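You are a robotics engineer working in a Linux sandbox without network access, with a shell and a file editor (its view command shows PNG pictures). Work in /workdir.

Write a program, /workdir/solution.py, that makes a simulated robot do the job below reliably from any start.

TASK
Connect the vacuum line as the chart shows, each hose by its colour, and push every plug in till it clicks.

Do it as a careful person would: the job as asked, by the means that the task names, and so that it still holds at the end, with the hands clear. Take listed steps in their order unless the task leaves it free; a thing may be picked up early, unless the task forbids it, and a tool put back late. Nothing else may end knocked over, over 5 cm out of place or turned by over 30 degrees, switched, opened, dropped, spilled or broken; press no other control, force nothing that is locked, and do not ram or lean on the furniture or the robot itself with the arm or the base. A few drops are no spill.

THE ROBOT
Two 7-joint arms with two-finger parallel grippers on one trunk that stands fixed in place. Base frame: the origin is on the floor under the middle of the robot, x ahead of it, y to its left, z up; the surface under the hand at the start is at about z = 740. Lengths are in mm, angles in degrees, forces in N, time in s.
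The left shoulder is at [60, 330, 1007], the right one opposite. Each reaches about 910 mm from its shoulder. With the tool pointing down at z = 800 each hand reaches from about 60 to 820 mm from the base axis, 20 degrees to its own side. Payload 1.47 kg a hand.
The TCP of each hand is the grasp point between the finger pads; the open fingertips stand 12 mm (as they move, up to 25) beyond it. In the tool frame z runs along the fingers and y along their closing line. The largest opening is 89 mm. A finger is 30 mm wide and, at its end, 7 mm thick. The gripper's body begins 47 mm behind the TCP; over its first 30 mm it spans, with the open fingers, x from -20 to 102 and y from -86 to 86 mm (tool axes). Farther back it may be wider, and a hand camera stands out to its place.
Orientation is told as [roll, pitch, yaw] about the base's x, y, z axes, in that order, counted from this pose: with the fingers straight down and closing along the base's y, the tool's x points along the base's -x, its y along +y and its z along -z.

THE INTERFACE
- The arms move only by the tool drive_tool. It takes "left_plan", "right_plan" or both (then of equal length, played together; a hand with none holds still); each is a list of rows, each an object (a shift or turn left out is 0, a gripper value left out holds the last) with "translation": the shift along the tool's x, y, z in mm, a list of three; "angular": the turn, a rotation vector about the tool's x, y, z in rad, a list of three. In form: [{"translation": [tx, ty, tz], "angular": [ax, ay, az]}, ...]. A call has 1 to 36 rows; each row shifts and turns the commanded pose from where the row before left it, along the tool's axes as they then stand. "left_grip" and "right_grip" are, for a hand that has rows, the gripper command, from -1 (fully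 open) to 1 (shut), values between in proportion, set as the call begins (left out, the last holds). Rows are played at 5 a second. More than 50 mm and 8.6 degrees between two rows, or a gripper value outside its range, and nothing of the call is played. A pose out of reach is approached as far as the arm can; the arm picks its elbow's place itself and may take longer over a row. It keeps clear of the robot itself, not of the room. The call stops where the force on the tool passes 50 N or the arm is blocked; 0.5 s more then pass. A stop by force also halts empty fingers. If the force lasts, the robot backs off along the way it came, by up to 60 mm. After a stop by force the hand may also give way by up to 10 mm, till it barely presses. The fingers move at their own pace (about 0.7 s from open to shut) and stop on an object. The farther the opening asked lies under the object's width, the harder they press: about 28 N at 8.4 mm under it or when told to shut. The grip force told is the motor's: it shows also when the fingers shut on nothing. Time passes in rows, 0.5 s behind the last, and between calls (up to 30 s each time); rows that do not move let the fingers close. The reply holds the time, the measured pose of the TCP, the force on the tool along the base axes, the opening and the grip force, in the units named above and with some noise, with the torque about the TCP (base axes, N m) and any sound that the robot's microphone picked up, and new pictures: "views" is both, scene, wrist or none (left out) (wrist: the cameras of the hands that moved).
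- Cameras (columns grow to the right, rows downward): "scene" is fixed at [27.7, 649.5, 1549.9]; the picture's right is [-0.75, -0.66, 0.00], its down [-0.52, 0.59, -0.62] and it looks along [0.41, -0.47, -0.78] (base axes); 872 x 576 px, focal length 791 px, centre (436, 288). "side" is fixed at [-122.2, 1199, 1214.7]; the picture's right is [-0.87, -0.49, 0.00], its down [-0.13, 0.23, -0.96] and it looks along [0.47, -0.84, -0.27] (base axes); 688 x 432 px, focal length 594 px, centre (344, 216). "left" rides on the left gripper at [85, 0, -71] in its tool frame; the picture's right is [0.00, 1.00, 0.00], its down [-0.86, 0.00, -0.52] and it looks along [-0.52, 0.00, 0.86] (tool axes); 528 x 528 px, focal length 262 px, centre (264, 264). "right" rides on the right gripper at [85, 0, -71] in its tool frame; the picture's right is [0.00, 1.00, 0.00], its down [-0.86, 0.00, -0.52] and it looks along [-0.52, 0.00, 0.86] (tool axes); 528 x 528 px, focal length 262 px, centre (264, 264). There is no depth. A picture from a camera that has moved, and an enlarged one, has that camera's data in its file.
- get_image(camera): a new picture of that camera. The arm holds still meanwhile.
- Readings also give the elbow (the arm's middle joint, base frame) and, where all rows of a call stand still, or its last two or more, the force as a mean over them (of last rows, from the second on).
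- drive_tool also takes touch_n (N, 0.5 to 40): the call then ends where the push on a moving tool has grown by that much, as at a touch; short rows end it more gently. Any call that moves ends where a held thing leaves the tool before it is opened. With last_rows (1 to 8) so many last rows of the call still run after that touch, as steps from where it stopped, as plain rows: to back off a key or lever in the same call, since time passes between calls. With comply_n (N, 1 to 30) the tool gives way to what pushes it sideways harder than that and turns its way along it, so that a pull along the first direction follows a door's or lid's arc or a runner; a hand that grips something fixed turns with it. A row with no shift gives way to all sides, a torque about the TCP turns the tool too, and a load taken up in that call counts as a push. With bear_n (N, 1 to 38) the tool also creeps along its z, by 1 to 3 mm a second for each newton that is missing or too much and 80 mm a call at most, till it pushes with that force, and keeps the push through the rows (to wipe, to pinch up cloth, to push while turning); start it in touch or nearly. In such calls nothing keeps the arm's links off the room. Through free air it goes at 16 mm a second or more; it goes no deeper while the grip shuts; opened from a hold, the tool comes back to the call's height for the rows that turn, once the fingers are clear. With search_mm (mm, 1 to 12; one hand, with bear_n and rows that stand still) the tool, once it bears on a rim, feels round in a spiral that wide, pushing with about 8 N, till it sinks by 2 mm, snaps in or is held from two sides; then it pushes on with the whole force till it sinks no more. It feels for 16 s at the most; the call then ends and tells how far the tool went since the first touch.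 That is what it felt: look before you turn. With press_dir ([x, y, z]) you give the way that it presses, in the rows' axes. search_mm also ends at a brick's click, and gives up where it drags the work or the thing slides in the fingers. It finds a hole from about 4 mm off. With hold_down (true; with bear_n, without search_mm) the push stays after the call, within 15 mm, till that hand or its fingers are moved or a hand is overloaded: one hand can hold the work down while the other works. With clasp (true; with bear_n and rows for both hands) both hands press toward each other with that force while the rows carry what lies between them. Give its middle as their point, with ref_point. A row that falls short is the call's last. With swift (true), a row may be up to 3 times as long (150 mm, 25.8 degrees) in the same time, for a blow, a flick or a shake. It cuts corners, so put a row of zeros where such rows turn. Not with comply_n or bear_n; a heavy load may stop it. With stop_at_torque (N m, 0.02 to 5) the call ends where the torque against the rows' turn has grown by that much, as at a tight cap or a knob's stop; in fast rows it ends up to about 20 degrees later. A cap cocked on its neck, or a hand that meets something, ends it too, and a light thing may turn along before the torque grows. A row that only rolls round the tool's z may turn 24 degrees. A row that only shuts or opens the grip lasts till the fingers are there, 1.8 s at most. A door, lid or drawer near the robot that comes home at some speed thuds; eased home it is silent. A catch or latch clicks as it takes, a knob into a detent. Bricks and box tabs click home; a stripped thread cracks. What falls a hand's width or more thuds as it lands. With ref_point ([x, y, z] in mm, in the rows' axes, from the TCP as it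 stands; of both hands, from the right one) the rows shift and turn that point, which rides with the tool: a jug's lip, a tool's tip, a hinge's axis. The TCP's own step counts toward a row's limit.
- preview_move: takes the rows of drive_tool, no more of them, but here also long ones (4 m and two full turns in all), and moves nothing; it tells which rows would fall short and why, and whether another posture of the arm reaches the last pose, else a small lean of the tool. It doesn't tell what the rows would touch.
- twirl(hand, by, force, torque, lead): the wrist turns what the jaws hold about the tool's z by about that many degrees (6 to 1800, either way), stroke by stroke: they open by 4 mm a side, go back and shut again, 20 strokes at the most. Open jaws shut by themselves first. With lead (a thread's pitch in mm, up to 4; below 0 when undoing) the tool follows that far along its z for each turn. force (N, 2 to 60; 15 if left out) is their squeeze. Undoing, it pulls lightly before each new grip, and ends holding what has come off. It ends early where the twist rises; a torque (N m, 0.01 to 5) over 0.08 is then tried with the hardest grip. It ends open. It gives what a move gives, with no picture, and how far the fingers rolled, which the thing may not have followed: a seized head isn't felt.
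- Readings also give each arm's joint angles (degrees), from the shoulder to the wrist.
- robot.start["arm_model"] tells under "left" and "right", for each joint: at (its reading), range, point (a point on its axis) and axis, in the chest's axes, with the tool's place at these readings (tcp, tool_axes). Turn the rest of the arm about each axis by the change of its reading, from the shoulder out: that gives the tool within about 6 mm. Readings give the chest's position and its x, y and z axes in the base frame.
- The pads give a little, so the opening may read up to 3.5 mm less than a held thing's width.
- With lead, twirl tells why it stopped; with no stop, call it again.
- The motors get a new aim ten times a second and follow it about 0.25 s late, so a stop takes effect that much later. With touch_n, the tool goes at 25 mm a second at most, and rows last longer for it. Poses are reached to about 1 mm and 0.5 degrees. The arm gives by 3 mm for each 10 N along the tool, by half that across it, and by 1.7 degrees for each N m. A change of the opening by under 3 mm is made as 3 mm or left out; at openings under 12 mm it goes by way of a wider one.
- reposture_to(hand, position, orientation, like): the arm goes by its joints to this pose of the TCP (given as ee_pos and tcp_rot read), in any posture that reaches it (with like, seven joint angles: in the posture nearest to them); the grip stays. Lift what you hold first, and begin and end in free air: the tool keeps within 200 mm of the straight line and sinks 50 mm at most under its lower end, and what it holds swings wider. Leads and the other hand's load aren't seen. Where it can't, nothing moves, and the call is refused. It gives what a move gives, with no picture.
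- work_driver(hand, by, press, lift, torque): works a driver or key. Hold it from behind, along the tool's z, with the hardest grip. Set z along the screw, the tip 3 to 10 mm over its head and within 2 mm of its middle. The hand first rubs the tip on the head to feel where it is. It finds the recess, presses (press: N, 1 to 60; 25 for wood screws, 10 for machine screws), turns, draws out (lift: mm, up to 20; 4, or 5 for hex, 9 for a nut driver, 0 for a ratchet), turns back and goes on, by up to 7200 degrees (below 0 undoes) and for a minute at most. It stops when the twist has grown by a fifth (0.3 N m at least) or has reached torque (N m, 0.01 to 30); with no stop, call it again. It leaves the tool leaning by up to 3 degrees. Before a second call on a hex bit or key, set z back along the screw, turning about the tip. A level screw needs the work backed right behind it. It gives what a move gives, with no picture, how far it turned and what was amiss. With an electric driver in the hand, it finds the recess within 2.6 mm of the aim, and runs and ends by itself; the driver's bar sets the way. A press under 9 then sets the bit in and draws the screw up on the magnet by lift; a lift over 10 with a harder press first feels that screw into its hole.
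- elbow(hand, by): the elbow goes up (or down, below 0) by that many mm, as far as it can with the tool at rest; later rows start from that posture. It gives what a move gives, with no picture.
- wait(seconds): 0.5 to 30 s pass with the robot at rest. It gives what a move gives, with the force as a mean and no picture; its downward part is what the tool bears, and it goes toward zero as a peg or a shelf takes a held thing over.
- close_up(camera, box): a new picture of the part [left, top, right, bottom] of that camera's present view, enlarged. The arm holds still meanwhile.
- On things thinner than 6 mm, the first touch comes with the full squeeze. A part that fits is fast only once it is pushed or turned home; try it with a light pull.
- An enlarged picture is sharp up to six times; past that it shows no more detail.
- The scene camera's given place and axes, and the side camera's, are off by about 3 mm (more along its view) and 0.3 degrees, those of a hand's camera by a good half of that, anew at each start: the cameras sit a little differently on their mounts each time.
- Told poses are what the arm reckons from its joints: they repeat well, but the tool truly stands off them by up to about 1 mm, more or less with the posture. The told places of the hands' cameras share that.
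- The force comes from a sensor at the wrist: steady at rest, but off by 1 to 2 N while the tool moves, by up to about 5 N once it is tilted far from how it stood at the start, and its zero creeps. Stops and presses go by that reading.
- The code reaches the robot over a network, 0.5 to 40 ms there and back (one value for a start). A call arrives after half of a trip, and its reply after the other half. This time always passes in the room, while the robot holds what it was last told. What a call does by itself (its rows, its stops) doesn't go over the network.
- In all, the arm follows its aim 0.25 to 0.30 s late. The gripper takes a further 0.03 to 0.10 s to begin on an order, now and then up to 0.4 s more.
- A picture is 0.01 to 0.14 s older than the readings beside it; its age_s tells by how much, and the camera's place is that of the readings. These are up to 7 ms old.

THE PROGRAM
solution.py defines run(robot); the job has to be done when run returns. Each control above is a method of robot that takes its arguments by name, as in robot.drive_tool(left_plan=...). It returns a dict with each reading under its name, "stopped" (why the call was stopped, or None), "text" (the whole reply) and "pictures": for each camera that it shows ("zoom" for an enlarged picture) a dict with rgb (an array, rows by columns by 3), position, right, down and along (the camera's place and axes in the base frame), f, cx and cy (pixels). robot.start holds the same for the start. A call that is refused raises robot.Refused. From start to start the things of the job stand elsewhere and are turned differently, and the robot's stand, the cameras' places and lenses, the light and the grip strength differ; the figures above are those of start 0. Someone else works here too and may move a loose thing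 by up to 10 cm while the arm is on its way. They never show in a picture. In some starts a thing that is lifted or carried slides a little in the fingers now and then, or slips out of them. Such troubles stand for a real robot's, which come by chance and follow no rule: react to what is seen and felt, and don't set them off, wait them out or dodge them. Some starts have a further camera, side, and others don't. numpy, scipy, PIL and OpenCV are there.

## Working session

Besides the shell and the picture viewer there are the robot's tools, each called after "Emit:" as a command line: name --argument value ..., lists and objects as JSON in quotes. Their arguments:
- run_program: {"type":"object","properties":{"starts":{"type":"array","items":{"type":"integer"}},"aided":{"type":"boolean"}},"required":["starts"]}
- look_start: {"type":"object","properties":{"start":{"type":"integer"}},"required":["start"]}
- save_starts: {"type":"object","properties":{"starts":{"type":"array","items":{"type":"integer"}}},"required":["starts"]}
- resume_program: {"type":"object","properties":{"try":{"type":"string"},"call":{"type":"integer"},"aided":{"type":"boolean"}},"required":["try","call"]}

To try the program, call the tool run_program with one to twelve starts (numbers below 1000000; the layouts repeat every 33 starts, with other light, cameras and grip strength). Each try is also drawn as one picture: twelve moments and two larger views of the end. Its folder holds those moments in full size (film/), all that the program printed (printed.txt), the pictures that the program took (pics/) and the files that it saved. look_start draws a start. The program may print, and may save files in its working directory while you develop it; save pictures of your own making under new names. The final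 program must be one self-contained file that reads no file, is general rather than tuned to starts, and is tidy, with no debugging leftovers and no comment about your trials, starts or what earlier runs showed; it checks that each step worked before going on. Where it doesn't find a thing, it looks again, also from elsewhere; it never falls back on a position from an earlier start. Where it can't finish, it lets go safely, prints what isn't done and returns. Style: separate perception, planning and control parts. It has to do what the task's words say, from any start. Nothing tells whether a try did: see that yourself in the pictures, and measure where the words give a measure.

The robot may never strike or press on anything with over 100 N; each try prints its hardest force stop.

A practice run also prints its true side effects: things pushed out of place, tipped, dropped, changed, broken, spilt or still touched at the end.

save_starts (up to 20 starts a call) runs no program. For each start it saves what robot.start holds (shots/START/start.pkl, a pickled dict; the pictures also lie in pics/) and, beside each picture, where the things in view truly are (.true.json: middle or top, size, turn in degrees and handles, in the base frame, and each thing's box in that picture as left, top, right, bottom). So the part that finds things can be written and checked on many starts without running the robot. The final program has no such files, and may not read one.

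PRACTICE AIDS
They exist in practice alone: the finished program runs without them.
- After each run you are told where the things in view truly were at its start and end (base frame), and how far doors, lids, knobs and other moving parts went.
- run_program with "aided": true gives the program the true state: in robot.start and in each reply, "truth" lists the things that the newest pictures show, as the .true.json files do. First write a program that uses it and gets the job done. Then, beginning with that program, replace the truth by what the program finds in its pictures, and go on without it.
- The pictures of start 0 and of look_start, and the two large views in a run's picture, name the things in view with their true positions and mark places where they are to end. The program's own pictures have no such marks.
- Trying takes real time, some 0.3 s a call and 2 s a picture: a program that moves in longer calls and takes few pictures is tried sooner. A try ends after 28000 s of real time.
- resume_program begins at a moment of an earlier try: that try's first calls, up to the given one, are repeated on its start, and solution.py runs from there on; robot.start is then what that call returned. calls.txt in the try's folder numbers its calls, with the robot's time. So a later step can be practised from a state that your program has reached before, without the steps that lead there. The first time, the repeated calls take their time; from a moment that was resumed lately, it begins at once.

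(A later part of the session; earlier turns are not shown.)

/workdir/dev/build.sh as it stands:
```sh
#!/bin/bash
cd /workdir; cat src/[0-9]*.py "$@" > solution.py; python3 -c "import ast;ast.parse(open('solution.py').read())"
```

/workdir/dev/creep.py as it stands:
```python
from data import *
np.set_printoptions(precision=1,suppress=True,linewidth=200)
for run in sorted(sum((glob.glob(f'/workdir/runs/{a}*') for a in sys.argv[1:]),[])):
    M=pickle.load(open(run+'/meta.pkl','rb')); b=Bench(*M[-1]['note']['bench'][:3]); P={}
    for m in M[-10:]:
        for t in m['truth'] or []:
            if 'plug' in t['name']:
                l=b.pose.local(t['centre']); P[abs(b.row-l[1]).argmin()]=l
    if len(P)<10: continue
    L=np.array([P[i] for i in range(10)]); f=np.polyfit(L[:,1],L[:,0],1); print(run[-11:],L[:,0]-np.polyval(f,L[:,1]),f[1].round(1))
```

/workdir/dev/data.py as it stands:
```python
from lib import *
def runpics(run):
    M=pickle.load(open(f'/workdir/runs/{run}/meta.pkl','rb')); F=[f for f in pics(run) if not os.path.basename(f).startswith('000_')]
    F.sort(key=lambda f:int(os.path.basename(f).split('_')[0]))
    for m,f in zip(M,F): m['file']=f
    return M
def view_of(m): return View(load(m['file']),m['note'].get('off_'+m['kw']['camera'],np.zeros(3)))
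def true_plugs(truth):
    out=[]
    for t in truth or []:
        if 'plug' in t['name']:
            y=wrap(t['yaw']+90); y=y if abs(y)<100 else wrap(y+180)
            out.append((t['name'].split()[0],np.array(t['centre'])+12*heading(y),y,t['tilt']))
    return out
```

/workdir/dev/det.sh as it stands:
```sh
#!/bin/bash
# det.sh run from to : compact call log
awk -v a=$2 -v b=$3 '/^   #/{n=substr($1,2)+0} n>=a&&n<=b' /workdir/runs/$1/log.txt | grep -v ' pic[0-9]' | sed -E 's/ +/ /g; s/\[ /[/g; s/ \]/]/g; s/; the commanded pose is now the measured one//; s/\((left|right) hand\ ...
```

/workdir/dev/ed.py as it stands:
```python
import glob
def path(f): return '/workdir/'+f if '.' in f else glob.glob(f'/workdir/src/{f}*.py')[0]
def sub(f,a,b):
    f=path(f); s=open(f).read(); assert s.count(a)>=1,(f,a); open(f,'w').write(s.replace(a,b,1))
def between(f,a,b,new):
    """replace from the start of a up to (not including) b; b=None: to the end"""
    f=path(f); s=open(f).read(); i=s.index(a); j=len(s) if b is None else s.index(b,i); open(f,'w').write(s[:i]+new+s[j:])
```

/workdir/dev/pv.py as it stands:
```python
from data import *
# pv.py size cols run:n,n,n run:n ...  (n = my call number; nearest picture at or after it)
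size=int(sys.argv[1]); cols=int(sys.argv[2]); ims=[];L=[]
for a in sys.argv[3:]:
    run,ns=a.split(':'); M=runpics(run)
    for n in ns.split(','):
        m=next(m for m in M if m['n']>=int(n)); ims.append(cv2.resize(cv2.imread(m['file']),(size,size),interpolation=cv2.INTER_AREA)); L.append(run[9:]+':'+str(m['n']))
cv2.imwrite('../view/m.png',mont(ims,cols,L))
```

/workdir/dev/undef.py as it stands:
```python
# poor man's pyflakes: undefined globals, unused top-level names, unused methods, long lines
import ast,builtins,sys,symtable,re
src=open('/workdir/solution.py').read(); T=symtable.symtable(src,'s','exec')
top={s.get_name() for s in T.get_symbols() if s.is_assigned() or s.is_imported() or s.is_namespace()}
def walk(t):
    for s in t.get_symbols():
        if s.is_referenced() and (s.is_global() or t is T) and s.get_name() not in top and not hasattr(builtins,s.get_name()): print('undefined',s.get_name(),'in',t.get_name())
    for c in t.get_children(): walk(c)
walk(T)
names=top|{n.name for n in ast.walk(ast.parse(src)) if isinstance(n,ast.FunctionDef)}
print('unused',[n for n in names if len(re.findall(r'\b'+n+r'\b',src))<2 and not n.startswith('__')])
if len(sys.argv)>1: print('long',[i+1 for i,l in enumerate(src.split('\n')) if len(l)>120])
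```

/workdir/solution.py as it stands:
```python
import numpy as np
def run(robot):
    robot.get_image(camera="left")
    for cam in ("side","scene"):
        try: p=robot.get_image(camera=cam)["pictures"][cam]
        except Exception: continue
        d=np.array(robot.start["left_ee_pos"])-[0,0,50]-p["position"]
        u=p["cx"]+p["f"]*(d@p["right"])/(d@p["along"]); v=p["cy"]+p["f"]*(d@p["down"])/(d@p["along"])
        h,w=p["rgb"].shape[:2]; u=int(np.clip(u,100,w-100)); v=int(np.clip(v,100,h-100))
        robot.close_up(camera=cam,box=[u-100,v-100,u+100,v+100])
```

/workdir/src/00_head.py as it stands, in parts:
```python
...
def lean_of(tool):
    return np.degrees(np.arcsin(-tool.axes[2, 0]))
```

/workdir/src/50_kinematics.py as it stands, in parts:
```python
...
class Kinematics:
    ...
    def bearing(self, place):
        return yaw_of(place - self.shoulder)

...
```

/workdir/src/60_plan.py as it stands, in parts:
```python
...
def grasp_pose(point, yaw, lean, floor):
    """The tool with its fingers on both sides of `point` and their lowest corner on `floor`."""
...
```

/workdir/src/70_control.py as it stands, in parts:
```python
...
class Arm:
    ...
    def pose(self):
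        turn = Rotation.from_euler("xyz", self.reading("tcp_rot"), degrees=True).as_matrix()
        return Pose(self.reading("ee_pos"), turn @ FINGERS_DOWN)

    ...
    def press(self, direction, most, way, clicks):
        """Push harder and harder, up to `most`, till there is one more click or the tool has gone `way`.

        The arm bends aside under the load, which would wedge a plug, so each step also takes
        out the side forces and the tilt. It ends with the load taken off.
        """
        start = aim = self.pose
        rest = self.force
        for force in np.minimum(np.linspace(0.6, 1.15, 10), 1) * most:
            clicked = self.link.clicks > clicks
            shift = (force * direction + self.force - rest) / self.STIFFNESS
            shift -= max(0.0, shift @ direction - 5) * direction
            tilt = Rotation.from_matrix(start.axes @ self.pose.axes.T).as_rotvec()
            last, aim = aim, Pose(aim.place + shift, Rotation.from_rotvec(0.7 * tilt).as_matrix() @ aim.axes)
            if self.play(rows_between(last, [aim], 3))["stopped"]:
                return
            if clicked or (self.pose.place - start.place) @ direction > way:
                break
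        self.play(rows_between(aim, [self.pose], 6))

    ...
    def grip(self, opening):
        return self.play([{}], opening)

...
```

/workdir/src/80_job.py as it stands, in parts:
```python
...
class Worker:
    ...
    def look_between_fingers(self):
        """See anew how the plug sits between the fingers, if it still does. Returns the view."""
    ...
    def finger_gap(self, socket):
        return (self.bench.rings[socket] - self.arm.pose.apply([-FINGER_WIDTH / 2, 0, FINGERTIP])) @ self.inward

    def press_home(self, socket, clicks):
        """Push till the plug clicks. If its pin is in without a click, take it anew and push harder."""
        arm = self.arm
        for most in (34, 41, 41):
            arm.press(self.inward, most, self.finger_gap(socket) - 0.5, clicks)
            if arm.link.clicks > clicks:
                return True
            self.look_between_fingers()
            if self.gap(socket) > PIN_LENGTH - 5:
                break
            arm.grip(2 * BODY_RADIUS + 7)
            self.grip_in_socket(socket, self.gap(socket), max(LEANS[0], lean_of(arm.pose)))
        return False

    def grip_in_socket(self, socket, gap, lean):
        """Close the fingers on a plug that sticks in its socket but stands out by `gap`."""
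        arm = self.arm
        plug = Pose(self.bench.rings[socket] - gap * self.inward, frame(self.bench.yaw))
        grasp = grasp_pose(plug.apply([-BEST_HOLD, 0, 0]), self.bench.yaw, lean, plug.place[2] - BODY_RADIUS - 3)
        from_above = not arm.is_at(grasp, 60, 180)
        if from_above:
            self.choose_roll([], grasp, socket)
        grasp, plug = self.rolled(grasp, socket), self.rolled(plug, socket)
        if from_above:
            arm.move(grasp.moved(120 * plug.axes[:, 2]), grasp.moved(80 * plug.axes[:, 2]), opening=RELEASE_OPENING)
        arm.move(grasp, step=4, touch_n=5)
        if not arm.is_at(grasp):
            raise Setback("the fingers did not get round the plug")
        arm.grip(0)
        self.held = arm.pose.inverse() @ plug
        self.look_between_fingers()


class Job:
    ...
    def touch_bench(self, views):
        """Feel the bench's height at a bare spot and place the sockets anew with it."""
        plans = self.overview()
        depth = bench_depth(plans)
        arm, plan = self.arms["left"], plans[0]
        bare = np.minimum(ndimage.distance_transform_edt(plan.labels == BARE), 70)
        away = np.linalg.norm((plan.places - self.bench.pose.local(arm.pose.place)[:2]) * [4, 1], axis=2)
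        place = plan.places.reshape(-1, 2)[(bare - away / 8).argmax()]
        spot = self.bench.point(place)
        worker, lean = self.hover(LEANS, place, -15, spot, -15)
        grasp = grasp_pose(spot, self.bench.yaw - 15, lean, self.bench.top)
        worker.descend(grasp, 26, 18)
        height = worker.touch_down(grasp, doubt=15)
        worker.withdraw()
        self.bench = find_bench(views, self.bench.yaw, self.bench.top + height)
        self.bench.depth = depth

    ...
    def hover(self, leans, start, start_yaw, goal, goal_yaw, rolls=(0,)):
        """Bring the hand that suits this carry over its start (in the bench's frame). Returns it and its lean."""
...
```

```bash
cd /workdir; bash dev/det.sh 019_start68 208 217 130; echo; bash dev/det.sh 019_start79 102 111 130; echo;  bash dev/det.sh 019_start75 73 81 130; echo; bash dev/det.sh 019_start72 322 352 130
```

```text
 #208 l aim [547.3 -37.1 801] [-0.4 -8.2 4.8] F [-0.3 -0.8 -0.5] w 16.7 27.6
 #209 l insert [559 -36.3 800.2] [0 -7.9 5.3] F [-0.5 -1 -0.7] w 16.7 28.1 row 8 : T
 #210 l press [560.2 -36.5 800.6] [0.2 -7.5 5.3] F [-7.5 0.8 1.4] w 16.7 27.6
 #211 l press [564.2 -35.8 800.5] [0.2 -7.8 5.1] F [-7.1 -0.7 0.5] w 16.7 28.0
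 #212 l press [565.9 -35.8 800.6] [0.4 -7.5 5.1] F [-15.6 1.9 3.6] w 16.7 27.7
 #213 l press [566.4 -35.6 800.5] [0 -7.6 5.2] F [-18.5 1.3 2.4] w 16.7 27.4
 #214 l press [569.5 -35.4 800.5] [-0.2 -7.5 5.2] F [-17.2 -0.4 0.1] w 16.7 27.4 heard: snap
 #215 l press [569.5 -35.4 800.5] [-0.1 -7.5 5.2] F [-1.5 -1.8 -2.4] w 16.7 27.7
PUSH True [-0.5 -0.3 -0.4]
 #216 l withdraw [569.6 -35.7 801.2] [-0.2 -7.4 5.2] F [-2.7 -1.8 -0.6] w 28.5 0.2
 #217 l withdraw [565.1 -35.8 867] [-0.2 -7.5 5.2] F [-0.1 -0.3 -0.5] w 28.8 0.1

 #102 l press [571.8 231.7 789.9] [-16.5 -8 -6.5] F [-9.5 1.3 5.3] w 17.9 28.5
 #103 l press [576.2 231.2 790] [-16.4 -7.9 -6.6] F [-7.6 0.6 2] w 17.9 27.8
 #104 l press [577 230.8 789.8] [-16.6 -8 -6.2] F [-15.9 2.9 5.3] w 17.9 27.3
 #105 l press [577.5 230.8 789.9] [-16.3 -7.8 -6.6] F [-19.6 3.9 5.6] w 17.9 27.6
 #106 l press [578.2 230.5 790.5] [-16.1 -7.6 -6.4] F [-23.8 4.8 5.1] w 17.9 28.7
 #107 l press [578.6 230.5 790.4] [-16.4 -7.6 -6.2] F [-27.1 4.9 5.2] w 17.9 28.7
 #108 l press [578.7 230.7 790.1] [-16.7 -8.3 -6.4] F [-27.5 4.6 2.5] w 17.9 28.5
 #109 l press [581.5 230 790.2] [-16.7 -8.2 -6.4] F [-26.5 4.8 2.8] w 17.9 27.8 heard: snap
 #110 l press [581.5 230 790.2] [-16.7 -8.1 -6.3] F [-0.2 -0.4 0.4] w 17.9 27.5
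PUSH True [0.3 -0.5 -0.2]
 #111 l withdraw [581.5 230.1 790.3] [-16.7 -8.1 -6.3] F [-0.2 0.1 0.7] w 29.1 0.1

 #73 l insert [593.9 250.1 801.5] [0.1 -9.1 13.7] F [-2.2 -1 -0.7] w 16.7 27.8
 #74 l press [597.7 251 801.5] [0.1 -9 13.7] F [-4.8 -1 0.7] w 16.7 27.6
 #75 l press [600.3 251.3 801.7] [0.3 -8.7 13.6] F [-11.9 -1.6 3.1] w 16.7 27.8
 #76 l press [601.3 251.7 801.8] [-0.1 -8.6 13.9] F [-16.8 -2.4 3.9] w 16.7 27.9
 #77 l press [604.8 252.6 801.6] [0 -8.6 13.5] F [-14.2 -3.7 0.5] w 16.3 28.3 heard: snap
 #78 l press [604.8 252.6 801.7] [0 -8.6 13.5] F [-2.7 -0.9 -0.2] w 16.3 28.1
PUSH True [0.8 -0.4 -0.5]
 #79 l withdraw [604.4 254.1 801.1] [0.1 -8.5 13.8] F [-3.4 0.5 0] w 28.3 0.2
 #80 l withdraw [604.7 253 807.9] [0 -8.4 13.7] F [-2.5 -0.6 1.2] w 28.3 0.0 row 4 : T
 #81 l withdraw [590.6 251.2 808.5] [-0.3 -8.8 13.8] F [0.2 -0.1 0.4] w 28.3 0.2

SEEN 1.8 (array([3.1, -0.4, -11.3]), 2, 82) hold (10.0, 7.0, 8)
 #323 r descend [455.5 -98.4 885.9] [0.1 -8 -34.2] F [0.6 -0.4 0.4] w 26.8 0.1
 #324 r descend [455.3 -97.6 784.7] [0.2 -8 -34.8] F [0 -0.2 0.4] w 26.8 0.0
 #325 r touch_down [455.7 -97.2 775.9] [0.1 -7.9 -34.3] F [0.2 -0.4 0.5] w 26.8 0.1 row 9 : T
 #326 r take [455.6 -97.2 776.1] [0.1 -7.9 -34.2] F [0.2 -0.7 0.7] w 17.2 28.0
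HELD 0.6 [-4.2 -0.1 9.6] -10 err [-0.6 0 -1.7 -1.7]
 #328 r plug_in [455.4 -97.3 779.1] [0.1 -8 -34.3] F [0.4 -0.1 0] w 17.2 27.8
 #329 r plug_in [455 -97.4 830] [0.1 -8 -34.3] F [-0.1 -0.3 -0.3] w 17.2 27.8
 #330 r plug_in [498.8 -105.2 818.1] [0.1 -17.6 2.1] F [0.1 -0.2 -0.2] w 17.2 27.9
 #331 r plug_in [498.3 -103.5 789.7] [0.1 -17.6 2] F [0 -0.1 0.1] w 17.2 27.9
 held 0.56 [-0.1 -0.3 0.1] 0 err [-1.4 0.1 0.8 -1]
 ring [-0.3 -1 -0.1]
 #333 r aim [505.1 -104.9 795.3] [-0.2 -17.2 2.6] F [-0.1 0.4 -0.2] w 17.2 27.6
 #334 r insert [515.2 -104.5 795.6] [-0.4 -17.6 2.1] F [-0.1 0 -0.2] w 17.2 28.0 row 7 : T
 #335 r press [515.8 -104.6 795.4] [-0.3 -17.6 2.2] F [-8.9 -1.6 2.9] w 17.2 27.8
 #336 r press [515.7 -104.6 795.3] [-0.1 -17.9 2.1] F [-0.6 0 0] w 17.2 27.8
 held 0.53 [-0.6 0.3 -0] 0 err [-1.5 0.3 0.4 -2.3]
PUSH False [-11.5 0.1 -0.3]
 #338 r insert [498.9 -105.4 788.9] [0.2 -18.3 2.4] F [0 0 0.5] w 17.2 28.2
 held 0.55 [0.4 -0.2 -0.1] 0 err [-0.9 0.2 0 -1.6]
 ring [0.2 -0 0.1]
 #340 r aim [504.8 -104.7 796.2] [-0.1 -17.9 2] F [0 -0.4 -0.3] w 17.2 27.9
 #341 r insert [514.8 -104.4 795.4] [-0.1 -17.9 2] F [0.3 0.3 -0.1] w 17.2 27.7 row 8 : T
 #342 r press [515.6 -104.4 795.4] [-0.3 -17.7 2.1] F [-8.4 -2 4.5] w 17.2 27.7
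 #343 r press [515.6 -104.6 795.4] [-0.3 -17.7 2.5] F [0 -0.2 0.4] w 17.2 27.7
 held 0.54 [-0.2 0.2 0.2] 0 err [-1.5 0.2 0.6 -1.2]
PUSH False [-11.6 0.2 -0.2]
 #345 r insert [498.4 -104.8 788.7] [0.1 -17.4 1.9] F [0.5 0.2 0.1] w 17.2 28.2
 #346 r plug_in [499.2 -104.6 789.3] [0.1 -17.8 2.4] F [0.3 0.2 0.6] w 17.2 27.9
 #347 r plug_in [456 -97.9 778.2] [0 -8 -34.1] F [0.4 0.2 0.6] w 17.2 28.6
SETBACK the plug did not click
 #348 r withdraw [456 -97.9 778.2] [0 -8 -34.6] F [-0.3 -0.3 0.3] w 29.6 0.1
 #349 r withdraw [451.6 -97.4 875.5] [0 -8 -34.6] F [0 0.1 0.8] w 29.6 0.2
 #350 r withdraw [437.4 -98.4 989.1] [0.2 -8.1 -34.6] F [0.3 -0.1 0.7] w 29.6 0.0
 #351 r withdraw [437.4 -98.5 989] [0.2 -8.1 -34.6] F [0.2 -0.1 0.7] w 88.4 0.0
 #352 t=581.1 rep r reposture [378.9 -252.4 1039.7] [-0.1 0 1.9] F [0 0.1 0.7] w 88.4 0.1
```

```bash
cd /workdir/dev; python3 - <<'EOF'
from ed import *
between('80_job','    def press_home','    def grip_in_socket','''    def press_home(self, socket, clicks):
        """Push the plug to its seat. Returns whether it clicked.

        If the fingers come up against the panel, or the pin is in without a click, it is taken anew and pushed again.
        """
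        arm = self.arm
        for most in (34, 41, 41):
            arm.press(self.inward, most, self.finger_gap(socket) - 0.5, clicks)
            if arm.link.clicks > clicks and self.finger_gap(socket) > 1.5:
                break
            self.look_between_fingers()
            if self.gap(socket) > PIN_LENGTH - 5:
                break
            arm.grip(2 * BODY_RADIUS + 7)
            self.grip_in_socket(socket, self.gap(socket), max(LEANS[0], lean_of(arm.pose)))
        return arm.link.clicks > clicks

''')
sub('70_control','''            if clicked or (self.pose.place - start.place) @ direction > way:
                break''','''            firm = (rest - self.force) @ direction > most / 2
            if (clicked and firm) or (self.pose.place - start.place) @ direction > way:
                break''')
sub('70_control','''till there is one more click or the tool has gone `way`.''','''till a firm push has followed a click or the tool has gone `way`.''')
sub('80_job','''        worker, lean = self.hover(LEANS, place, -15, spot, -15)
        grasp = grasp_pose(spot, self.bench.yaw - 15, lean, self.bench.top)
''','''        yaw = arm.kinematics.bearing(spot) - 30 * arm.kinematics.sense
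        worker, lean = self.hover(LEANS, place, yaw - self.bench.yaw, spot, yaw - self.bench.yaw)
        grasp = grasp_pose(spot, yaw, lean, self.bench.top)
''')
EOF
cd ..; dev/build.sh dev/hooks.py dev/hooks2.py; python3 dev/undef.py
```

```text
unused []
```

Emit:
run_program --starts '[63,86,87,89,90,82,88,92,101,103,112,116]' --aided true

```text
start 63: the program ran to its end; ended at 544 s after 342 calls; force stops 0; side effects: none; picture: runs/023_start63/film.png
truly, at the start (base frame, mm): black hose middle [332.0, 299.0, 744.0]; black hose plug middle [403.0, 415.0, 746.0], turned -56.0 degrees; black hose plug middle [459.0, 314.0, 747.0], turned -54.0 degrees; white hose middle [394.0, 203.0, 744.0]; white hose plug middle [517.0, 251.0, 746.0], turned -95.0 degrees; white hose plug middle [509.0, 137.0, 746.0], turned -94.0 degrees; red hose middle [410.0, 21.0, 742.0]; red hose plug middle [529.0, 80.0, 746.0], turned -89.0 degrees; red hose plug middle [530.0, -36.0, 746.0], turned -89.0 degrees; green hose middle [421.0, -126.0, 744.0]; green hose plug middle [465.0, 2.0, 747.0], turned -42.0 degrees; green hose plug middle [547.0, -87.0, 746.0], turned -48.0 degrees; blue hose middle [380.0, -223.0, 740.0]; blue hose plug middle [472.0, -126.0, 746.0], turned -69.0 degrees; blue hose plug middle [512.0, -240.0, 746.0], turned -71.0 degrees
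truly, at the end (base frame, mm): black hose middle [457.0, 312.0, 760.0]; black hose plug middle [545.0, 420.0, 778.0], turned -76.0 degrees; black hose plug middle [570.0, 311.0, 778.0], turned -77.0 degrees; white hose middle [496.0, 157.0, 763.0]; white hose plug middle [580.0, 266.0, 778.0], turned -77.0 degrees; white hose plug middle [628.0, 59.0, 778.0], turned -78.0 degrees; red hose middle [517.0, 42.0, 763.0]; red hose plug middle [603.0, 166.0, 778.0], turned -76.0 degrees; red hose plug middle [648.0, -31.0, 778.0], turned -78.0 degrees; green hose middle [552.0, -110.0, 763.0]; green hose plug middle [638.0, 14.0, 778.0], turned -77.0 degrees; green hose plug middle [683.0, -184.0, 778.0], turned -77.0 degrees; blue hose middle [583.0, -216.0, 759.0]; blue hose plug middle [659.0, -76.0, 778.0], turned -77.0 degrees; blue hose plug middle [712.0, -311.0, 778.0], turned -78.0 degrees

start 86: the program ran to its end; ended at 551 s after 344 calls; force stops 0; side effects: none; picture: runs/023_start86/film.png
truly, at the start (base frame, mm): black hose middle [255.0, 421.0, 751.0]; black hose plug middle [375.0, 476.0, 755.0], turned -91.0 degrees; black hose plug middle [372.0, 360.0, 755.0], turned -91.0 degrees; white hose middle [275.0, 239.0, 751.0]; white hose plug middle [395.0, 294.0, 755.0], turned -91.0 degrees; white hose plug middle [392.0, 178.0, 755.0], turned -91.0 degrees; red hose middle [344.0, 17.0, 751.0]; red hose plug middle [476.0, 25.0, 755.0], turned -113.0 degrees; red hose plug middle [432.0, -82.0, 755.0], turned -113.0 degrees; green hose middle [295.0, -129.0, 751.0]; green hose plug middle [383.0, -32.0, 755.0], turned -68.0 degrees; green hose plug middle [428.0, -135.0, 755.0], turned -68.0 degrees; blue hose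 middle [255.0, -148.0, 753.0]; blue hose plug middle [377.0, -110.0, 755.0], turned -97.0 degrees; blue hose plug middle [370.0, -191.0, 755.0], turned -84.0 degrees
truly, at the end (base frame, mm): black hose middle [392.0, 398.0, 769.0]; black hose plug middle [508.0, 457.0, 787.0], turned -89.0 degrees; black hose plug middle [511.0, 345.0, 787.0], turned -89.0 degrees; white hose middle [405.0, 191.0, 767.0]; white hose plug middle [512.0, 299.0, 787.0], turned -88.0 degrees; white hose plug middle [517.0, 86.0, 787.0], turned -89.0 degrees; red hose middle [406.0, 93.0, 768.0]; red hose plug middle [514.0, 197.0, 787.0], turned -88.0 degrees; red hose plug middle [520.0, -6.0, 787.0], turned -89.0 degrees; green hose middle [410.0, -64.0, 769.0]; green hose plug middle [518.0, 40.0, 787.0], turned -88.0 degrees; green hose plug middle [524.0, -163.0, 787.0], turned -89.0 degrees; blue hose middle [418.0, -175.0, 773.0]; blue hose plug middle [521.0, -52.0, 787.0], turned -88.0 degrees; blue hose plug middle [527.0, -292.0, 787.0], turned -89.0 degrees

start 87: the program ran to its end; ended at 555 s after 356 calls; force stops 0; side effects: none; picture: runs/023_start87/film.png
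truly, at the start (base frame, mm): black hose middle [488.0, 374.0, 738.0]; black hose plug middle [597.0, 450.0, 742.0], turned -81.0 degrees; black hose plug middle [615.0, 336.0, 742.0], turned -81.0 degrees; white hose middle [418.0, 175.0, 739.0]; white hose plug middle [516.0, 260.0, 742.0], turned -73.0 degrees; white hose plug middle [548.0, 158.0, 743.0], turned -73.0 degrees; red hose middle [511.0, 81.0, 740.0]; red hose plug middle [642.0, 92.0, 742.0], turned -109.0 degrees; red hose plug middle [605.0, -7.0, 742.0], turned -107.0 degrees; green hose middle [474.0, 13.0, 738.0]; green hose plug middle [602.0, 48.0, 742.0], turned -102.0 degrees; green hose plug middle [581.0, -66.0, 742.0], turned -101.0 degrees; blue hose middle [406.0, -297.0, 738.0]; blue hose plug middle [525.0, -239.0, 742.0], turned -90.0 degrees; blue hose plug middle [525.0, -355.0, 742.0], turned -90.0 degrees
truly, at the end (base frame, mm): black hose middle [600.0, 376.0, 755.0]; black hose plug middle [723.0, 416.0, 774.0], turned -97.0 degrees; black hose plug middle [709.0, 305.0, 774.0], turned -97.0 degrees; white hose middle [582.0, 167.0, 754.0]; white hose plug middle [704.0, 259.0, 774.0], turned -97.0 degrees; white hose plug middle [678.0, 48.0, 774.0], turned -97.0 degrees; red hose middle [569.0, 71.0, 758.0]; red hose plug middle [691.0, 158.0, 774.0], turned -97.0 degrees; red hose plug middle [667.0, -43.0, 774.0], turned -97.0 degrees; green hose middle [550.0, -85.0, 754.0]; green hose plug middle [672.0, 2.0, 774.0], turned -97.0 degrees; green hose plug middle [648.0, -199.0, 774.0], turned -97.0 degrees; blue hose middle [541.0, -196.0, 759.0]; blue hose plug middle [661.0, -89.0, 774.0], turned -97.0 degrees; blue hose plug middle [632.0, -328.0, 774.0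], turned -97.0 degrees

start 89: the program ran to its end; ended at 588 s after 361 calls; force stops 0; side effects: none; picture: runs/023_start89/film.png
truly, at the start (base frame, mm): black hose middle [280.0, 135.0, 746.0]; black hose plug middle [359.0, 241.0, 750.0], turned -63.0 degrees; black hose plug middle [412.0, 138.0, 750.0], turned -63.0 degrees; white hose middle [368.0, -46.0, 746.0]; white hose plug middle [419.0, 77.0, 750.0], turned -48.0 degrees; white hose plug middle [494.0, -9.0, 750.0], turned -49.0 degrees; red hose middle [415.0, -31.0, 748.0]; red hose plug middle [525.0, 41.0, 750.0], turned -81.0 degrees; red hose plug middle [541.0, -64.0, 750.0], turned -80.0 degrees; green hose middle [413.0, -185.0, 746.0]; green hose plug middle [528.0, -118.0, 750.0], turned -86.0 degrees; green hose plug middle [536.0, -234.0, 750.0], turned -86.0 degrees; blue hose middle [386.0, -364.0, 746.0]; blue hose plug middle [494.0, -287.0, 750.0], turned -81.0 degrees; blue hose plug middle [513.0, -401.0, 750.0], turned -81.0 degrees
truly, at the end (base frame, mm): black hose middle [406.0, 303.0, 763.0]; black hose plug middle [512.0, 377.0, 781.0], turned -81.0 degrees; black hose plug middle [531.0, 266.0, 782.0], turned -81.0 degrees; white hose middle [447.0, 98.0, 762.0]; white hose plug middle [538.0, 221.0, 782.0], turned -80.0 degrees; white hose plug middle [572.0, 11.0, 781.0], turned -81.0 degrees; red hose middle [461.0, 2.0, 764.0]; red hose plug middle [554.0, 120.0, 782.0], turned -80.0 degrees; red hose plug middle [587.0, -80.0, 782.0], turned -81.0 degrees; green hose middle [486.0, -152.0, 765.0]; green hose plug middle [580.0, -35.0, 782.0], turned -80.0 degrees; green hose plug middle [612.0, -235.0, 782.0], turned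 -81.0 degrees; blue hose middle [509.0, -261.0, 767.0]; blue hose plug middle [594.0, -126.0, 781.0], turned -81.0 degrees; blue hose plug middle [633.0, -363.0, 782.0], turned -81.0 degrees

start 90: the program ran to its end; ended at 524 s after 333 calls; force stops 0; side effects: none; picture: runs/023_start90/film.png
truly, at the start (base frame, mm): black hose middle [437.0, 263.0, 735.0]; black hose plug middle [546.0, 339.0, 740.0], turned -81.0 degrees; black hose plug middle [564.0, 225.0, 740.0], turned -81.0 degrees; white hose middle [530.0, -37.0, 738.0]; white hose plug middle [608.0, 68.0, 740.0], turned -64.0 degrees; white hose plug middle [669.0, -43.0, 740.0], turned -70.0 degrees; red hose middle [512.0, -48.0, 736.0]; red hose plug middle [635.0, 1.0, 740.0], turned -92.0 degrees; red hose plug middle [626.0, -110.0, 740.0], turned -92.0 degrees; green hose middle [549.0, -222.0, 736.0]; green hose plug middle [666.0, -160.0, 740.0], turned -88.0 degrees; green hose plug middle [670.0, -276.0, 740.0], turned -88.0 degrees; blue hose middle [621.0, -451.0, 736.0]; blue hose plug middle [732.0, -379.0, 740.0], turned -83.0 degrees; blue hose plug middle [747.0, -494.0, 740.0], turned -83.0 degrees
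truly, at the end (base frame, mm): black hose middle [613.0, 270.0, 753.0]; black hose plug middle [727.0, 332.0, 772.0], turned -87.0 degrees; black hose plug middle [733.0, 220.0, 772.0], turned -87.0 degrees; white hose middle [630.0, 62.0, 756.0]; white hose plug middle [735.0, 174.0, 772.0], turned -87.0 degrees; white hose plug middle [745.0, -39.0, 772.0], turned -88.0 degrees; red hose middle [634.0, -35.0, 754.0]; red hose plug middle [740.0, 72.0, 772.0], turned -87.0 degrees; red hose plug middle [750.0, -131.0, 772.0], turned -87.0 degrees; green hose middle [642.0, -191.0, 752.0]; green hose plug middle [747.0, -85.0, 772.0], turned -87.0 degrees; green hose plug middle [757.0, -287.0, 772.0], turned -87.0 degrees; blue hose middle [652.0, -302.0, 757.0]; blue hose plug middle [752.0, -177.0, 772.0], turned -87.0 degrees; blue hose plug middle [764.0, -417.0, 772.0], turned -87.0 degrees

start 82: the program ran to its end; ended at 726 s after 434 calls; force stops 0; side effects: none; picture: runs/023_start82/film.png
truly, at the start (base frame, mm): black hose middle [281.0, 442.0, 736.0]; black hose plug middle [413.0, 443.0, 740.0], turned -116.0 degrees; black hose plug middle [363.0, 338.0, 740.0], turned -116.0 degrees; white hose middle [275.0, 165.0, 738.0]; white hose plug middle [397.0, 119.0, 740.0], turned -133.0 degrees; white hose plug middle [348.0, 77.0, 740.0], turned -111.0 degrees; red hose middle [330.0, 158.0, 736.0]; red hose plug middle [460.0, 175.0, 740.0], turned -112.0 degrees; red hose plug middle [424.0, 63.0, 740.0], turned -108.0 degrees; green hose middle [294.0, -135.0, 738.0]; green hose plug middle [385.0, -33.0, 740.0], turned -66.0 degrees; green hose plug middle [422.0, -145.0, 740.0], turned -67.0 degrees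; blue hose middle [280.0, -244.0, 737.0]; blue hose plug middle [398.0, -206.0, 741.0], turned -102.0 degrees; blue hose plug middle [398.0, -310.0, 740.0], turned -95.0 degrees
truly, at the end (base frame, mm): black hose middle [369.0, 389.0, 752.0]; black hose plug middle [484.0, 449.0, 772.0], turned -88.0 degrees; black hose plug middle [488.0, 337.0, 772.0], turned -88.0 degrees; white hose middle [383.0, 181.0, 755.0]; white hose plug middle [489.0, 291.0, 772.0], turned -88.0 degrees; white hose plug middle [496.0, 78.0, 771.0], turned -88.0 degrees; red hose middle [386.0, 84.0, 752.0]; red hose plug middle [493.0, 189.0, 772.0], turned -88.0 degrees; red hose plug middle [500.0, -13.0, 772.0], turned -88.0 degrees; green hose middle [390.0, -73.0, 756.0]; green hose plug middle [498.0, 32.0, 772.0], turned -88.0 degrees; green hose plug middle [505.0, -171.0, 772.0], turned -88.0 degrees; blue hose middle [400.0, -183.0, 753.0]; blue hose plug middle [501.0, -60.0, 772.0], turned -88.0 degrees; blue hose plug middle [509.0, -300.0, 772.0], turned -89.0 degrees

start 88: the program ran to its end; ended at 920 s after 565 calls; force stops 0; side effects: none; picture: runs/023_start88/film.png
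truly, at the start (base frame, mm): black hose middle [248.0, 244.0, 752.0]; black hose plug middle [333.0, 340.0, 755.0], turned -69.0 degrees; black hose plug middle [383.0, 239.0, 755.0], turned -69.0 degrees; white hose middle [357.0, 213.0, 750.0]; white hose plug middle [479.0, 266.0, 755.0], turned -92.0 degrees; white hose plug middle [474.0, 150.0, 755.0], turned -92.0 degrees; red hose middle [379.0, -122.0, 752.0]; red hose plug middle [395.0, 1.0, 755.0], turned -37.0 degrees; red hose plug middle [491.0, -45.0, 755.0], turned -31.0 degrees; green hose middle [386.0, -129.0, 754.0]; green hose plug middle [517.0, -136.0, 755.0], turned -119.0 degrees; green hose plug middle [465.0, -238.0, 755.0], turned -120.0 degrees; blue hose middle [432.0, -235.0, 754.0]; blue hose plug middle [558.0, -192.0, 755.0], turned -97.0 degrees; blue hose plug middle [543.0, -306.0, 755.0], turned -96.0 degrees
truly, at the end (base frame, mm): black hose middle [393.0, 296.0, 767.0]; black hose plug middle [503.0, 365.0, 786.0], turned -83.0 degrees; black hose plug middle [517.0, 254.0, 786.0], turned -83.0 degrees; white hose middle [427.0, 89.0, 770.0]; white hose plug middle [523.0, 208.0, 786.0], turned -82.0 degrees; white hose plug middle [550.0, -3.0, 786.0], turned -84.0 degrees; red hose middle [439.0, -7.0, 766.0]; red hose plug middle [536.0, 107.0, 786.0], turned -82.0 degrees; red hose plug middle [561.0, -94.0, 786.0], turned -83.0 degrees; green hose middle [458.0, -164.0, 769.0]; green hose plug middle [555.0, -49.0, 786.0], turned -82.0 degrees; green hose plug middle [581.0, -250.0, 786.0], turned -83.0 degrees; blue hose middle [477.0, -273.0, 774.0]; blue hose plug middle [567.0, -140.0, 786.0], turned -82.0 degrees; blue hose plug middle [597.0, -379.0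, 786.0], turned -84.0 degrees

start 92: the program ran to its end; ended at 969 s after 662 calls; force stops 0; side effects: none; picture: runs/023_start92/film.png
truly, at the start (base frame, mm): black hose middle [224.0, 339.0, 750.0]; black hose plug middle [351.0, 379.0, 755.0], turned -99.0 degrees; black hose plug middle [333.0, 264.0, 755.0], turned -99.0 degrees; white hose middle [295.0, -24.0, 752.0]; white hose plug middle [340.0, 102.0, 755.0], turned -44.0 degrees; white hose plug middle [420.0, 17.0, 755.0], turned -47.0 degrees; red hose middle [409.0, 63.0, 754.0]; red hose plug middle [530.0, 120.0, 755.0], turned -93.0 degrees; red hose plug middle [523.0, 3.0, 755.0], turned -91.0 degrees; green hose middle [360.0, -115.0, 752.0]; green hose plug middle [481.0, -77.0, 755.0], turned -99.0 degrees; green hose plug middle [477.0, -181.0, 755.0], turned -97.0 degrees; blue hose middle [442.0, -265.0, 750.0]; blue hose plug middle [574.0, -246.0, 755.0], turned -108.0 degrees; blue hose plug middle [538.0, -356.0, 755.0], turned -108.0 degrees
truly, at the end (base frame, mm): black hose middle [399.0, 332.0, 767.0]; black hose plug middle [507.0, 404.0, 786.0], turned -82.0 degrees; black hose plug middle [523.0, 293.0, 786.0], turned -82.0 degrees; white hose middle [436.0, 122.0, 766.0]; white hose plug middle [529.0, 247.0, 786.0], turned -81.0 degrees; white hose plug middle [559.0, 36.0, 786.0], turned -82.0 degrees; red hose middle [448.0, 30.0, 772.0]; red hose plug middle [543.0, 146.0, 786.0], turned -82.0 degrees; red hose plug middle [572.0, -55.0, 786.0], turned -82.0 degrees; green hose middle [471.0, -124.0, 766.0]; green hose plug middle [565.0, -9.0, 786.0], turned -82.0 degrees; green hose plug middle [593.0, -210.0, 786.0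], turned -83.0 degrees; blue hose middle [490.0, -234.0, 772.0]; blue hose plug middle [578.0, -100.0, 786.0], turned -81.0 degrees; blue hose plug middle [611.0, -338.0, 786.0], turned -83.0 degrees

start 101: the program ran to its end; ended at 629 s after 384 calls; force stops 0; side effects: none; picture: runs/023_start101/film.png
truly, at the start (base frame, mm): black hose middle [351.0, 357.0, 752.0]; black hose plug middle [482.0, 380.0, 754.0], turned -105.0 degrees; black hose plug middle [448.0, 264.0, 754.0], turned -109.0 degrees; white hose middle [361.0, 255.0, 751.0]; white hose plug middle [469.0, 331.0, 754.0], turned -81.0 degrees; white hose plug middle [487.0, 226.0, 755.0], turned -75.0 degrees; red hose middle [374.0, 156.0, 752.0]; red hose plug middle [508.0, 165.0, 754.0], turned -112.0 degrees; red hose plug middle [462.0, 58.0, 754.0], turned -112.0 degrees; green hose middle [401.0, -48.0, 750.0]; green hose plug middle [535.0, -6.0, 754.0], turned -97.0 degrees; green hose plug middle [497.0, -144.0, 754.0], turned -108.0 degrees; blue hose middle [406.0, -199.0, 750.0]; blue hose plug middle [529.0, -184.0, 754.0], turned -112.0 degrees; blue hose plug middle [510.0, -289.0, 754.0], turned -107.0 degrees
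truly, at the end (base frame, mm): black hose middle [417.0, 406.0, 766.0]; black hose plug middle [529.0, 473.0, 785.0], turned -85.0 degrees; black hose plug middle [539.0, 361.0, 786.0], turned -85.0 degrees; white hose middle [444.0, 200.0, 766.0]; white hose plug middle [543.0, 315.0, 786.0], turned -85.0 degrees; white hose plug middle [562.0, 103.0, 785.0], turned -86.0 degrees; red hose middle [451.0, 103.0, 767.0]; red hose plug middle [553.0, 213.0, 786.0], turned -85.0 degrees; red hose plug middle [571.0, 11.0, 786.0], turned -85.0 degrees; green hose middle [465.0, -54.0, 768.0]; green hose plug middle [567.0, 57.0, 786.0], turned -85.0 degrees; green hose plug middle [585.0, -145.0, 786.0], turned -85.0 degrees; blue hose middle [480.0, -164.0, 772.0]; blue hose plug middle [575.0, -35.0, 786.0], turned -84.0 degrees; blue hose plug middle [597.0, -274.0, 786.0], turned -85.0 degrees

start 103: the program ran to its end; ended at 555 s after 360 calls; force stops 0; side effects: none; picture: runs/023_start103/film.png
truly, at the start (base frame, mm): black hose middle [257.0, 321.0, 747.0]; black hose plug middle [304.0, 445.0, 751.0], turned -47.0 degrees; black hose plug middle [384.0, 361.0, 751.0], turned -47.0 degrees; white hose middle [329.0, 215.0, 747.0]; white hose plug middle [433.0, 295.0, 751.0], turned -78.0 degrees; white hose plug middle [458.0, 182.0, 751.0], turned -80.0 degrees; red hose middle [317.0, 83.0, 747.0]; red hose plug middle [441.0, 134.0, 751.0], turned -92.0 degrees; red hose plug middle [431.0, 18.0, 751.0], turned -95.0 degrees; green hose middle [322.0, -84.0, 749.0]; green hose plug middle [450.0, -50.0, 751.0], turned -102.0 degrees; green hose plug middle [427.0, -171.0, 752.0], turned -105.0 degrees; blue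 hose middle [391.0, -192.0, 747.0]; blue hose plug middle [507.0, -131.0, 751.0], turned -90.0 degrees; blue hose plug middle [512.0, -247.0, 751.0], turned -88.0 degrees
truly, at the end (base frame, mm): black hose middle [372.0, 383.0, 765.0]; black hose plug middle [485.0, 447.0, 783.0], turned -86.0 degrees; black hose plug middle [494.0, 335.0, 783.0], turned -85.0 degrees; white hose middle [395.0, 174.0, 768.0]; white hose plug middle [497.0, 289.0, 783.0], turned -85.0 degrees; white hose plug middle [514.0, 77.0, 783.0], turned -86.0 degrees; red hose middle [403.0, 78.0, 763.0]; red hose plug middle [505.0, 187.0, 783.0], turned -85.0 degrees; red hose plug middle [521.0, -15.0, 783.0], turned -86.0 degrees; green hose middle [414.0, -79.0, 767.0]; green hose plug middle [517.0, 31.0, 783.0], turned -85.0 degrees; green hose plug middle [533.0, -171.0, 783.0], turned -86.0 degrees; blue hose middle [429.0, -188.0, 765.0]; blue hose plug middle [525.0, -61.0, 783.0], turned -86.0 degrees; blue hose plug middle [543.0, -301.0, 783.0], turned -86.0 degrees

start 112: the program ran to its end; ended at 564 s after 345 calls; force stops 0; side effects: none; picture: runs/023_start112/film.png
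truly, at the start (base frame, mm): black hose middle [361.0, 300.0, 737.0]; black hose plug middle [477.0, 241.0, 741.0], turned -142.0 degrees; black hose plug middle [402.0, 180.0, 741.0], turned -134.0 degrees; white hose middle [391.0, 140.0, 736.0]; white hose plug middle [512.0, 194.0, 741.0], turned -93.0 degrees; white hose plug middle [508.0, 77.0, 741.0], turned -93.0 degrees; red hose middle [371.0, -19.0, 738.0]; red hose plug middle [495.0, 24.0, 741.0], turned -98.0 degrees; red hose plug middle [483.0, -90.0, 741.0], turned -97.0 degrees; green hose middle [368.0, -62.0, 736.0]; green hose plug middle [496.0, -25.0, 741.0], turned -99.0 degrees; green hose plug middle [476.0, -139.0, 741.0], turned -100.0 degrees; blue hose middle [340.0, -208.0, 736.0]; blue hose plug middle [469.0, -237.0, 741.0], turned -129.0 degrees; blue hose plug middle [397.0, -328.0, 741.0], turned -129.0 degrees
truly, at the end (base frame, mm): black hose middle [479.0, 299.0, 753.0]; black hose plug middle [604.0, 335.0, 772.0], turned -99.0 degrees; black hose plug middle [587.0, 224.0, 772.0], turned -96.0 degrees; white hose middle [455.0, 90.0, 757.0]; white hose plug middle [580.0, 178.0, 772.0], turned -98.0 degrees; white hose plug middle [548.0, -32.0, 772.0], turned -99.0 degrees; red hose middle [439.0, -6.0, 755.0]; red hose plug middle [565.0, 78.0, 772.0], turned -98.0 degrees; red hose plug middle [534.0, -123.0, 772.0], turned -99.0 degrees; green hose middle [416.0, -161.0, 753.0]; green hose plug middle [541.0, -77.0, 772.0], turned -99.0 degrees; green hose plug middle [510.0, -278.0, 772.0], turned -99.0 degrees; blue hose middle [405.0, -271.0, 754.0]; blue hose plug middle [527.0, -168.0, 772.0], turned -99.0 degrees; blue hose plug middle [490.0, -406.0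, 772.0], turned -99.0 degrees

start 116: the program ran to its end; ended at 581 s after 356 calls; force stops 0; side effects: none; picture: runs/023_start116/film.png
truly, at the start (base frame, mm): black hose middle [325.0, 377.0, 744.0]; black hose plug middle [429.0, 459.0, 748.0], turned -78.0 degrees; black hose plug middle [454.0, 346.0, 748.0], turned -77.0 degrees; white hose middle [375.0, 252.0, 744.0]; white hose plug middle [504.0, 285.0, 748.0], turned -102.0 degrees; white hose plug middle [480.0, 171.0, 748.0], turned -102.0 degrees; red hose middle [365.0, 14.0, 747.0]; red hose plug middle [474.0, 99.0, 748.0], turned -76.0 degrees; red hose plug middle [487.0, -16.0, 748.0], turned -76.0 degrees; green hose middle [385.0, -104.0, 746.0]; green hose plug middle [501.0, -74.0, 749.0], turned -107.0 degrees; green hose plug middle [502.0, -181.0, 748.0], turned -102.0 degrees; blue hose middle [335.0, -150.0, 746.0]; blue hose plug middle [466.0, -147.0, 748.0], turned -114.0 degrees; blue hose plug middle [424.0, -244.0, 748.0], turned -111.0 degrees
truly, at the end (base frame, mm): black hose middle [450.0, 364.0, 761.0]; black hose plug middle [564.0, 427.0, 780.0], turned -86.0 degrees; black hose plug middle [571.0, 315.0, 780.0], turned -86.0 degrees; white hose middle [472.0, 156.0, 760.0]; white hose plug middle [574.0, 269.0, 780.0], turned -86.0 degrees; white hose plug middle [588.0, 57.0, 780.0], turned -86.0 degrees; red hose middle [476.0, 59.0, 763.0]; red hose plug middle [581.0, 168.0, 780.0], turned -86.0 degrees; red hose plug middle [594.0, -35.0, 780.0], turned -86.0 degrees; green hose middle [487.0, -98.0, 760.0]; green hose plug middle [591.0, 11.0, 780.0], turned -86.0 degrees; green hose plug middle [605.0, -191.0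, 780.0], turned -87.0 degrees; blue hose middle [499.0, -208.0, 766.0]; blue hose plug middle [597.0, -81.0, 780.0], turned -86.0 degrees; blue hose plug middle [613.0, -321.0, 780.0], turned -87.0 degrees
```

```bash
cd /workdir; python3 dev/brief.py 023 | cut -c1-600; cd dev; python3 creep.py 023
```

```text
start101  #28:0@-8+ #57:9@-16+ #87:4+ #119:3+ #149:2@8+ #180:1p #197:1+ #225:5Ap #242:6+ #271:7+ #304:8g+ #342:5t+
start103  #30:4+ #62:2@8+ #90:3+ #122:1@16+ #150:0@16+ #179:9+ #205:8@-8g+ #243:6+ #273:5+ #304:7p #323:7+
start112  #28:9@-16+ #56:0@-8+ #85:1@-16+ #114:2+ #143:5Ap #160:4+ #189:3+ #218:7+ #250:8@-8+ #278:6+ #308:5+
start116  #28:2+ #58:1+ #87:0@16+ #116:4+ #145:9@-16+ #175:8@-8+ #203:7+ #232:6Ap #250:5+ #282:3+ #315:6+
start63  #28:2@-8+ #55:1+ #82:0@16+ #112:9+ #141:8@16+ #171:7+ #200:6+ #230:5+ #260:3+ #293:4tg+
start82  #30:0@-8+ #57:1+ #85:2+ #116:3+ #148:9+ #176:6+ #206:5+ #239:4p #260:4+ #291:7tX(the bench) #308:7p #325:7tX(the bench) #342:7p #359:7tg+ #398:8+
start86  #30:4+ #59:2@16+ #85:3+ #117:0@-8+ #146:1@-16+ #173:9@-16+ #200:6+ #230:7g+ #270:8+ #298:5g+
start87  #29:8+ #58:6+ #87:5+ #117:1+ #146:0@16+ #172:7+ #203:9@-8+ #231:3+ #262:2@8+ #291:4tX(the fingers) #309:4g+
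start88  #28:9@-8+ #55:3+ #84:4+ #115:0@8+ #144:2+ #173:1g+ #213:8t@-16+ #241:5p #262:5tX(the bench) #281:7+ #310:5p #328:6tX(the bench) INSPECT 6 3.4 0.32 #345:again6X(the socket) INSPECT 6 3.5 0.33 #351:again6X(the socket) INSPECT 6 3.4 0.32 #357:again6X(the socket) #363:again6X(the socket) #369:again6X(the socket) #375:again6X(the socket) INSPECT 6 3.4 0.31 #381:again6X(the socket) INSPECT 6 3.3 0.32 #387:again6X(the socket) INSPECT 6 3.2 0.31 #393:again6X(the socket) #401:5p #422:5p #443:5tX(the fingers) #461:5p #479:5+ #509:6p #526:6+
start89  #30:0@8+ #60:1+ #90:2+ #122:3p #143:4+ #176:8+ #203:3+ #235:9+ #263:6@-8+ #293:5+ #324:7t@16+
start90  #29:8+ #57:2+ #85:1+ #113:0@8+ #141:4+ #170:3g+ #208:5+ #236:7@16+ #264:9@-16+ #293:6t+
start92  #28:9@-8+ #58:0@-16+ #85:1+ #115:7+ #143:6Ap #161:4g+ #200:2+ L3/4 #240:5Ap L3/4 #270:8t@-16g+ L2/3 #322:6pX(is barred) L2/3 #352:6pX(is barred) L2/3 #382:6pX(is barred) L2/3 #412:6pX(is barred) L2/3 #442:5tX(the bench) L2/3 #473:5p L2/3 #504:5+ L1/2 #549:3p #570:3+ #602:6p #623:6t+
23_start101 [ 0.1 -0.1 -0.2  0.5 -0.5  0.3  0.1 -0.1 -0.1  0.1] -12.1
23_start103 [-0.   0.3 -0.3 -0.2  0.2 -0.3  0.1  0.5 -0.1 -0.2] -12.7
23_start112 [-0.2 -0.2 -0.1  0.3  0.2  0.1  0.2  0.1 -0.  -0.3] -12.8
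23_start116 [ 0.3 -0.1 -0.1  0.2 -0.1 -0.2 -0.2 -0.2  0.5 -0. ] -12.3
023_start63 [-0.   0.  -0.3 -0.1  0.4  0.1 -0.2  0.5 -0.2 -0.2] -11.6
023_start82 [-0.   0.2 -0.3  0.3 -0.5 -0.   0.5 -0.1  0.2 -0.2] -12.5
023_start86 [ 0.2  0.3  0.1 -0.5 -0.3 -0.5  0.3  0.1  0.3  0. ] -11.9
023_start87 [ 0.2 -0.3  0.3 -0.3  0.1 -0.3  0.2 -0.2  0.2 -0. ] -12.0
023_start88 [-0.1 -0.1  0.   0.3  0.4 -0.4 -0.1  0.1  0.2 -0.1] -13.5
023_start89 [-0.4  0.5  0.2 -0.3 -0.   0.5  0.1 -0.4 -0.1  0. ] -11.3
023_start90 [-0.2  0.4  0.1  0.1 -0.3 -0.5  0.3  0.  -0.3  0.3] -10.5
023_start92 [-0.2  0.3 -0.2 -0.3  0.2 -0.1  0.5  0.2 -0.2 -0.2] -13.5
```

```bash
cd /workdir; grep -E "STEP|PULL|SEEN|LOOSE|TIGHT|SETB" runs/023_start92/log.txt | sed -n 19,75p | cut -c1-110; grep -E "look_down" runs/023_start92/log.txt | awk '{printf $1" "}'
```

```text
SEEN 1.71 (array([ 1.6,  0.2, -0. ]), -1, 90) hold (18.0, 6.4, 8)
LOOSE 5 of 5 min score 1.13
STEP 6 #200 white [-200.  173.] 68 -> 2 
SEEN 1.8 (array([ 1. , -0.4, -0. ]), 0, 90) hold (22.0, 34.0, 8)
LOOSE 3 of 4 min score 1.6
STEP 7 #240 green [ -55. -103.] -64 -> 5 ASIDE
SEEN 1.64 (array([ 2. ,  1.7, -2. ]), 3, 80) hold (22.0, 17.2, 8)
PULL (22.0, array([-68., -86.]), -57, 17.2, array([-74.,  67.]))
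LOOSE 3 of 4 min score 1.6
STEP 8 #270 green [-123. -203.] -58 -> 8 
SEEN 1.65 (array([ 1.1, -0.1, -0. ]), 0, 90) hold None
TIGHT (18.0, array([12.,  0.]), -5.7, 8, 0.0)
LOOSE 2 of 3 min score 1.54
STEP 9 #322 red [-34. -44.] -48 -> 6 
SEEN 1.72 (array([ 2. ,  0.2, -2. ]), 0, 78) hold None
TIGHT None
SEEN 1.49 (array([ 4.1,  0.6, -2. ]), 1, 78) hold None
PULL (142.0, array([-153.,   32.]), -44, -6.1, array([-77., -22.]))
SETBACK the fingers' way down is barred
LOOSE 2 of 3 min score 1.29
STEP 10 #352 red [-33. -40.] -48 -> 6 
SEEN 1.63 (array([ 2.8,  0.9, -2. ]), 1, 75) hold None
TIGHT None
SEEN 1.46 (array([ 3.4,  1.1, -2. ]), 2, 75) hold None
PULL (142.0, array([-154.,   32.]), -42, -7.5, array([14., 66.]))
SETBACK the fingers' way down is barred
LOOSE 2 of 3 min score 1.32
STEP 11 #382 red [-32. -39.] -48 -> 6 
SEEN 1.66 (array([ 2. ,  1.6, -2. ]), 1, 74) hold None
TIGHT None
SEEN 1.42 (array([ 3.4,  1.3, -2. ]), 0, 74) hold None
PULL (142.0, array([-154.,   32.]), -42, -10.7, array([14., 67.]))
SETBACK the fingers' way down is barred
LOOSE 2 of 3 min score 1.3
STEP 12 #412 red [-33. -40.] -49 -> 6 
SEEN 1.64 (array([ 2. ,  1.1, -3. ]), 0, 74) hold None
TIGHT None
SEEN 1.42 (array([ 3.9,  0.8, -3. ]), 2, 74) hold None
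PULL (142.0, array([-154.,   31.]), -42, -9.7, array([14., 67.]))
SETBACK the fingers' way down is barred
LOOSE 2 of 3 min score 1.31
STEP 13 #442 green [-67. -34.] -33 -> 5 
SEEN 1.8 (array([  2.4,   1.5, -14. ]), 2, 91) hold None
TIGHT (22.0, array([ -0., -12.]), -8.7, 8, np.float64(26.0))
SETBACK the fingers did not get down to the bench
LOOSE 2 of 3 min score 1.3
STEP 14 #473 green [-67. -16.] -31 -> 5 
SEEN 1.52 (array([ 4.7,  1. , -3. ]), 3, 82) hold None
PULL (118.0, array([-172.,   -0.]), 51, 6.4, array([-41., -91.]))
LOOSE 2 of 3 min score 1.3
STEP 15 #504 green [-88. -13.] 25 -> 5 
SEEN 1.8 (array([ 1.3,  0.5, -0. ]), 0, 90) hold (22.0, 12.6, 8)
LOOSE 1 of 2 min score 1.33
STEP 16 #549 red [ 1. 38.] 11 -> 3 
SEEN 1.45 (array([ 1.2, -0.5, -0. ]), 0, 90) hold None
TIGHT None
SEEN 1.45 (array([ 1.3, -0.9, -0. ]), -1, 90) hold None
#30 #60 #88 #117 #146 #164 #202 #243 #273 #325 #328 #355 #358 #385 #388 #415 #418 #445 #476 #507 #552 #555 #573 #605 #608 #626 
```

```bash
cd /workdir/dev; python3 pv.py 440 3 023_start92:243,023_start92:328,023_start92:418,023_start92:445,023_start92:476,023_start92:552
```

```text
Traceback (most recent call last):
  File "/workdir/dev/pv.py", line 5, in <module>
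    run,ns=a.split(':'); M=runpics(run)
    ^^^^^^
ValueError: too many values to unpack (expected 2)
```

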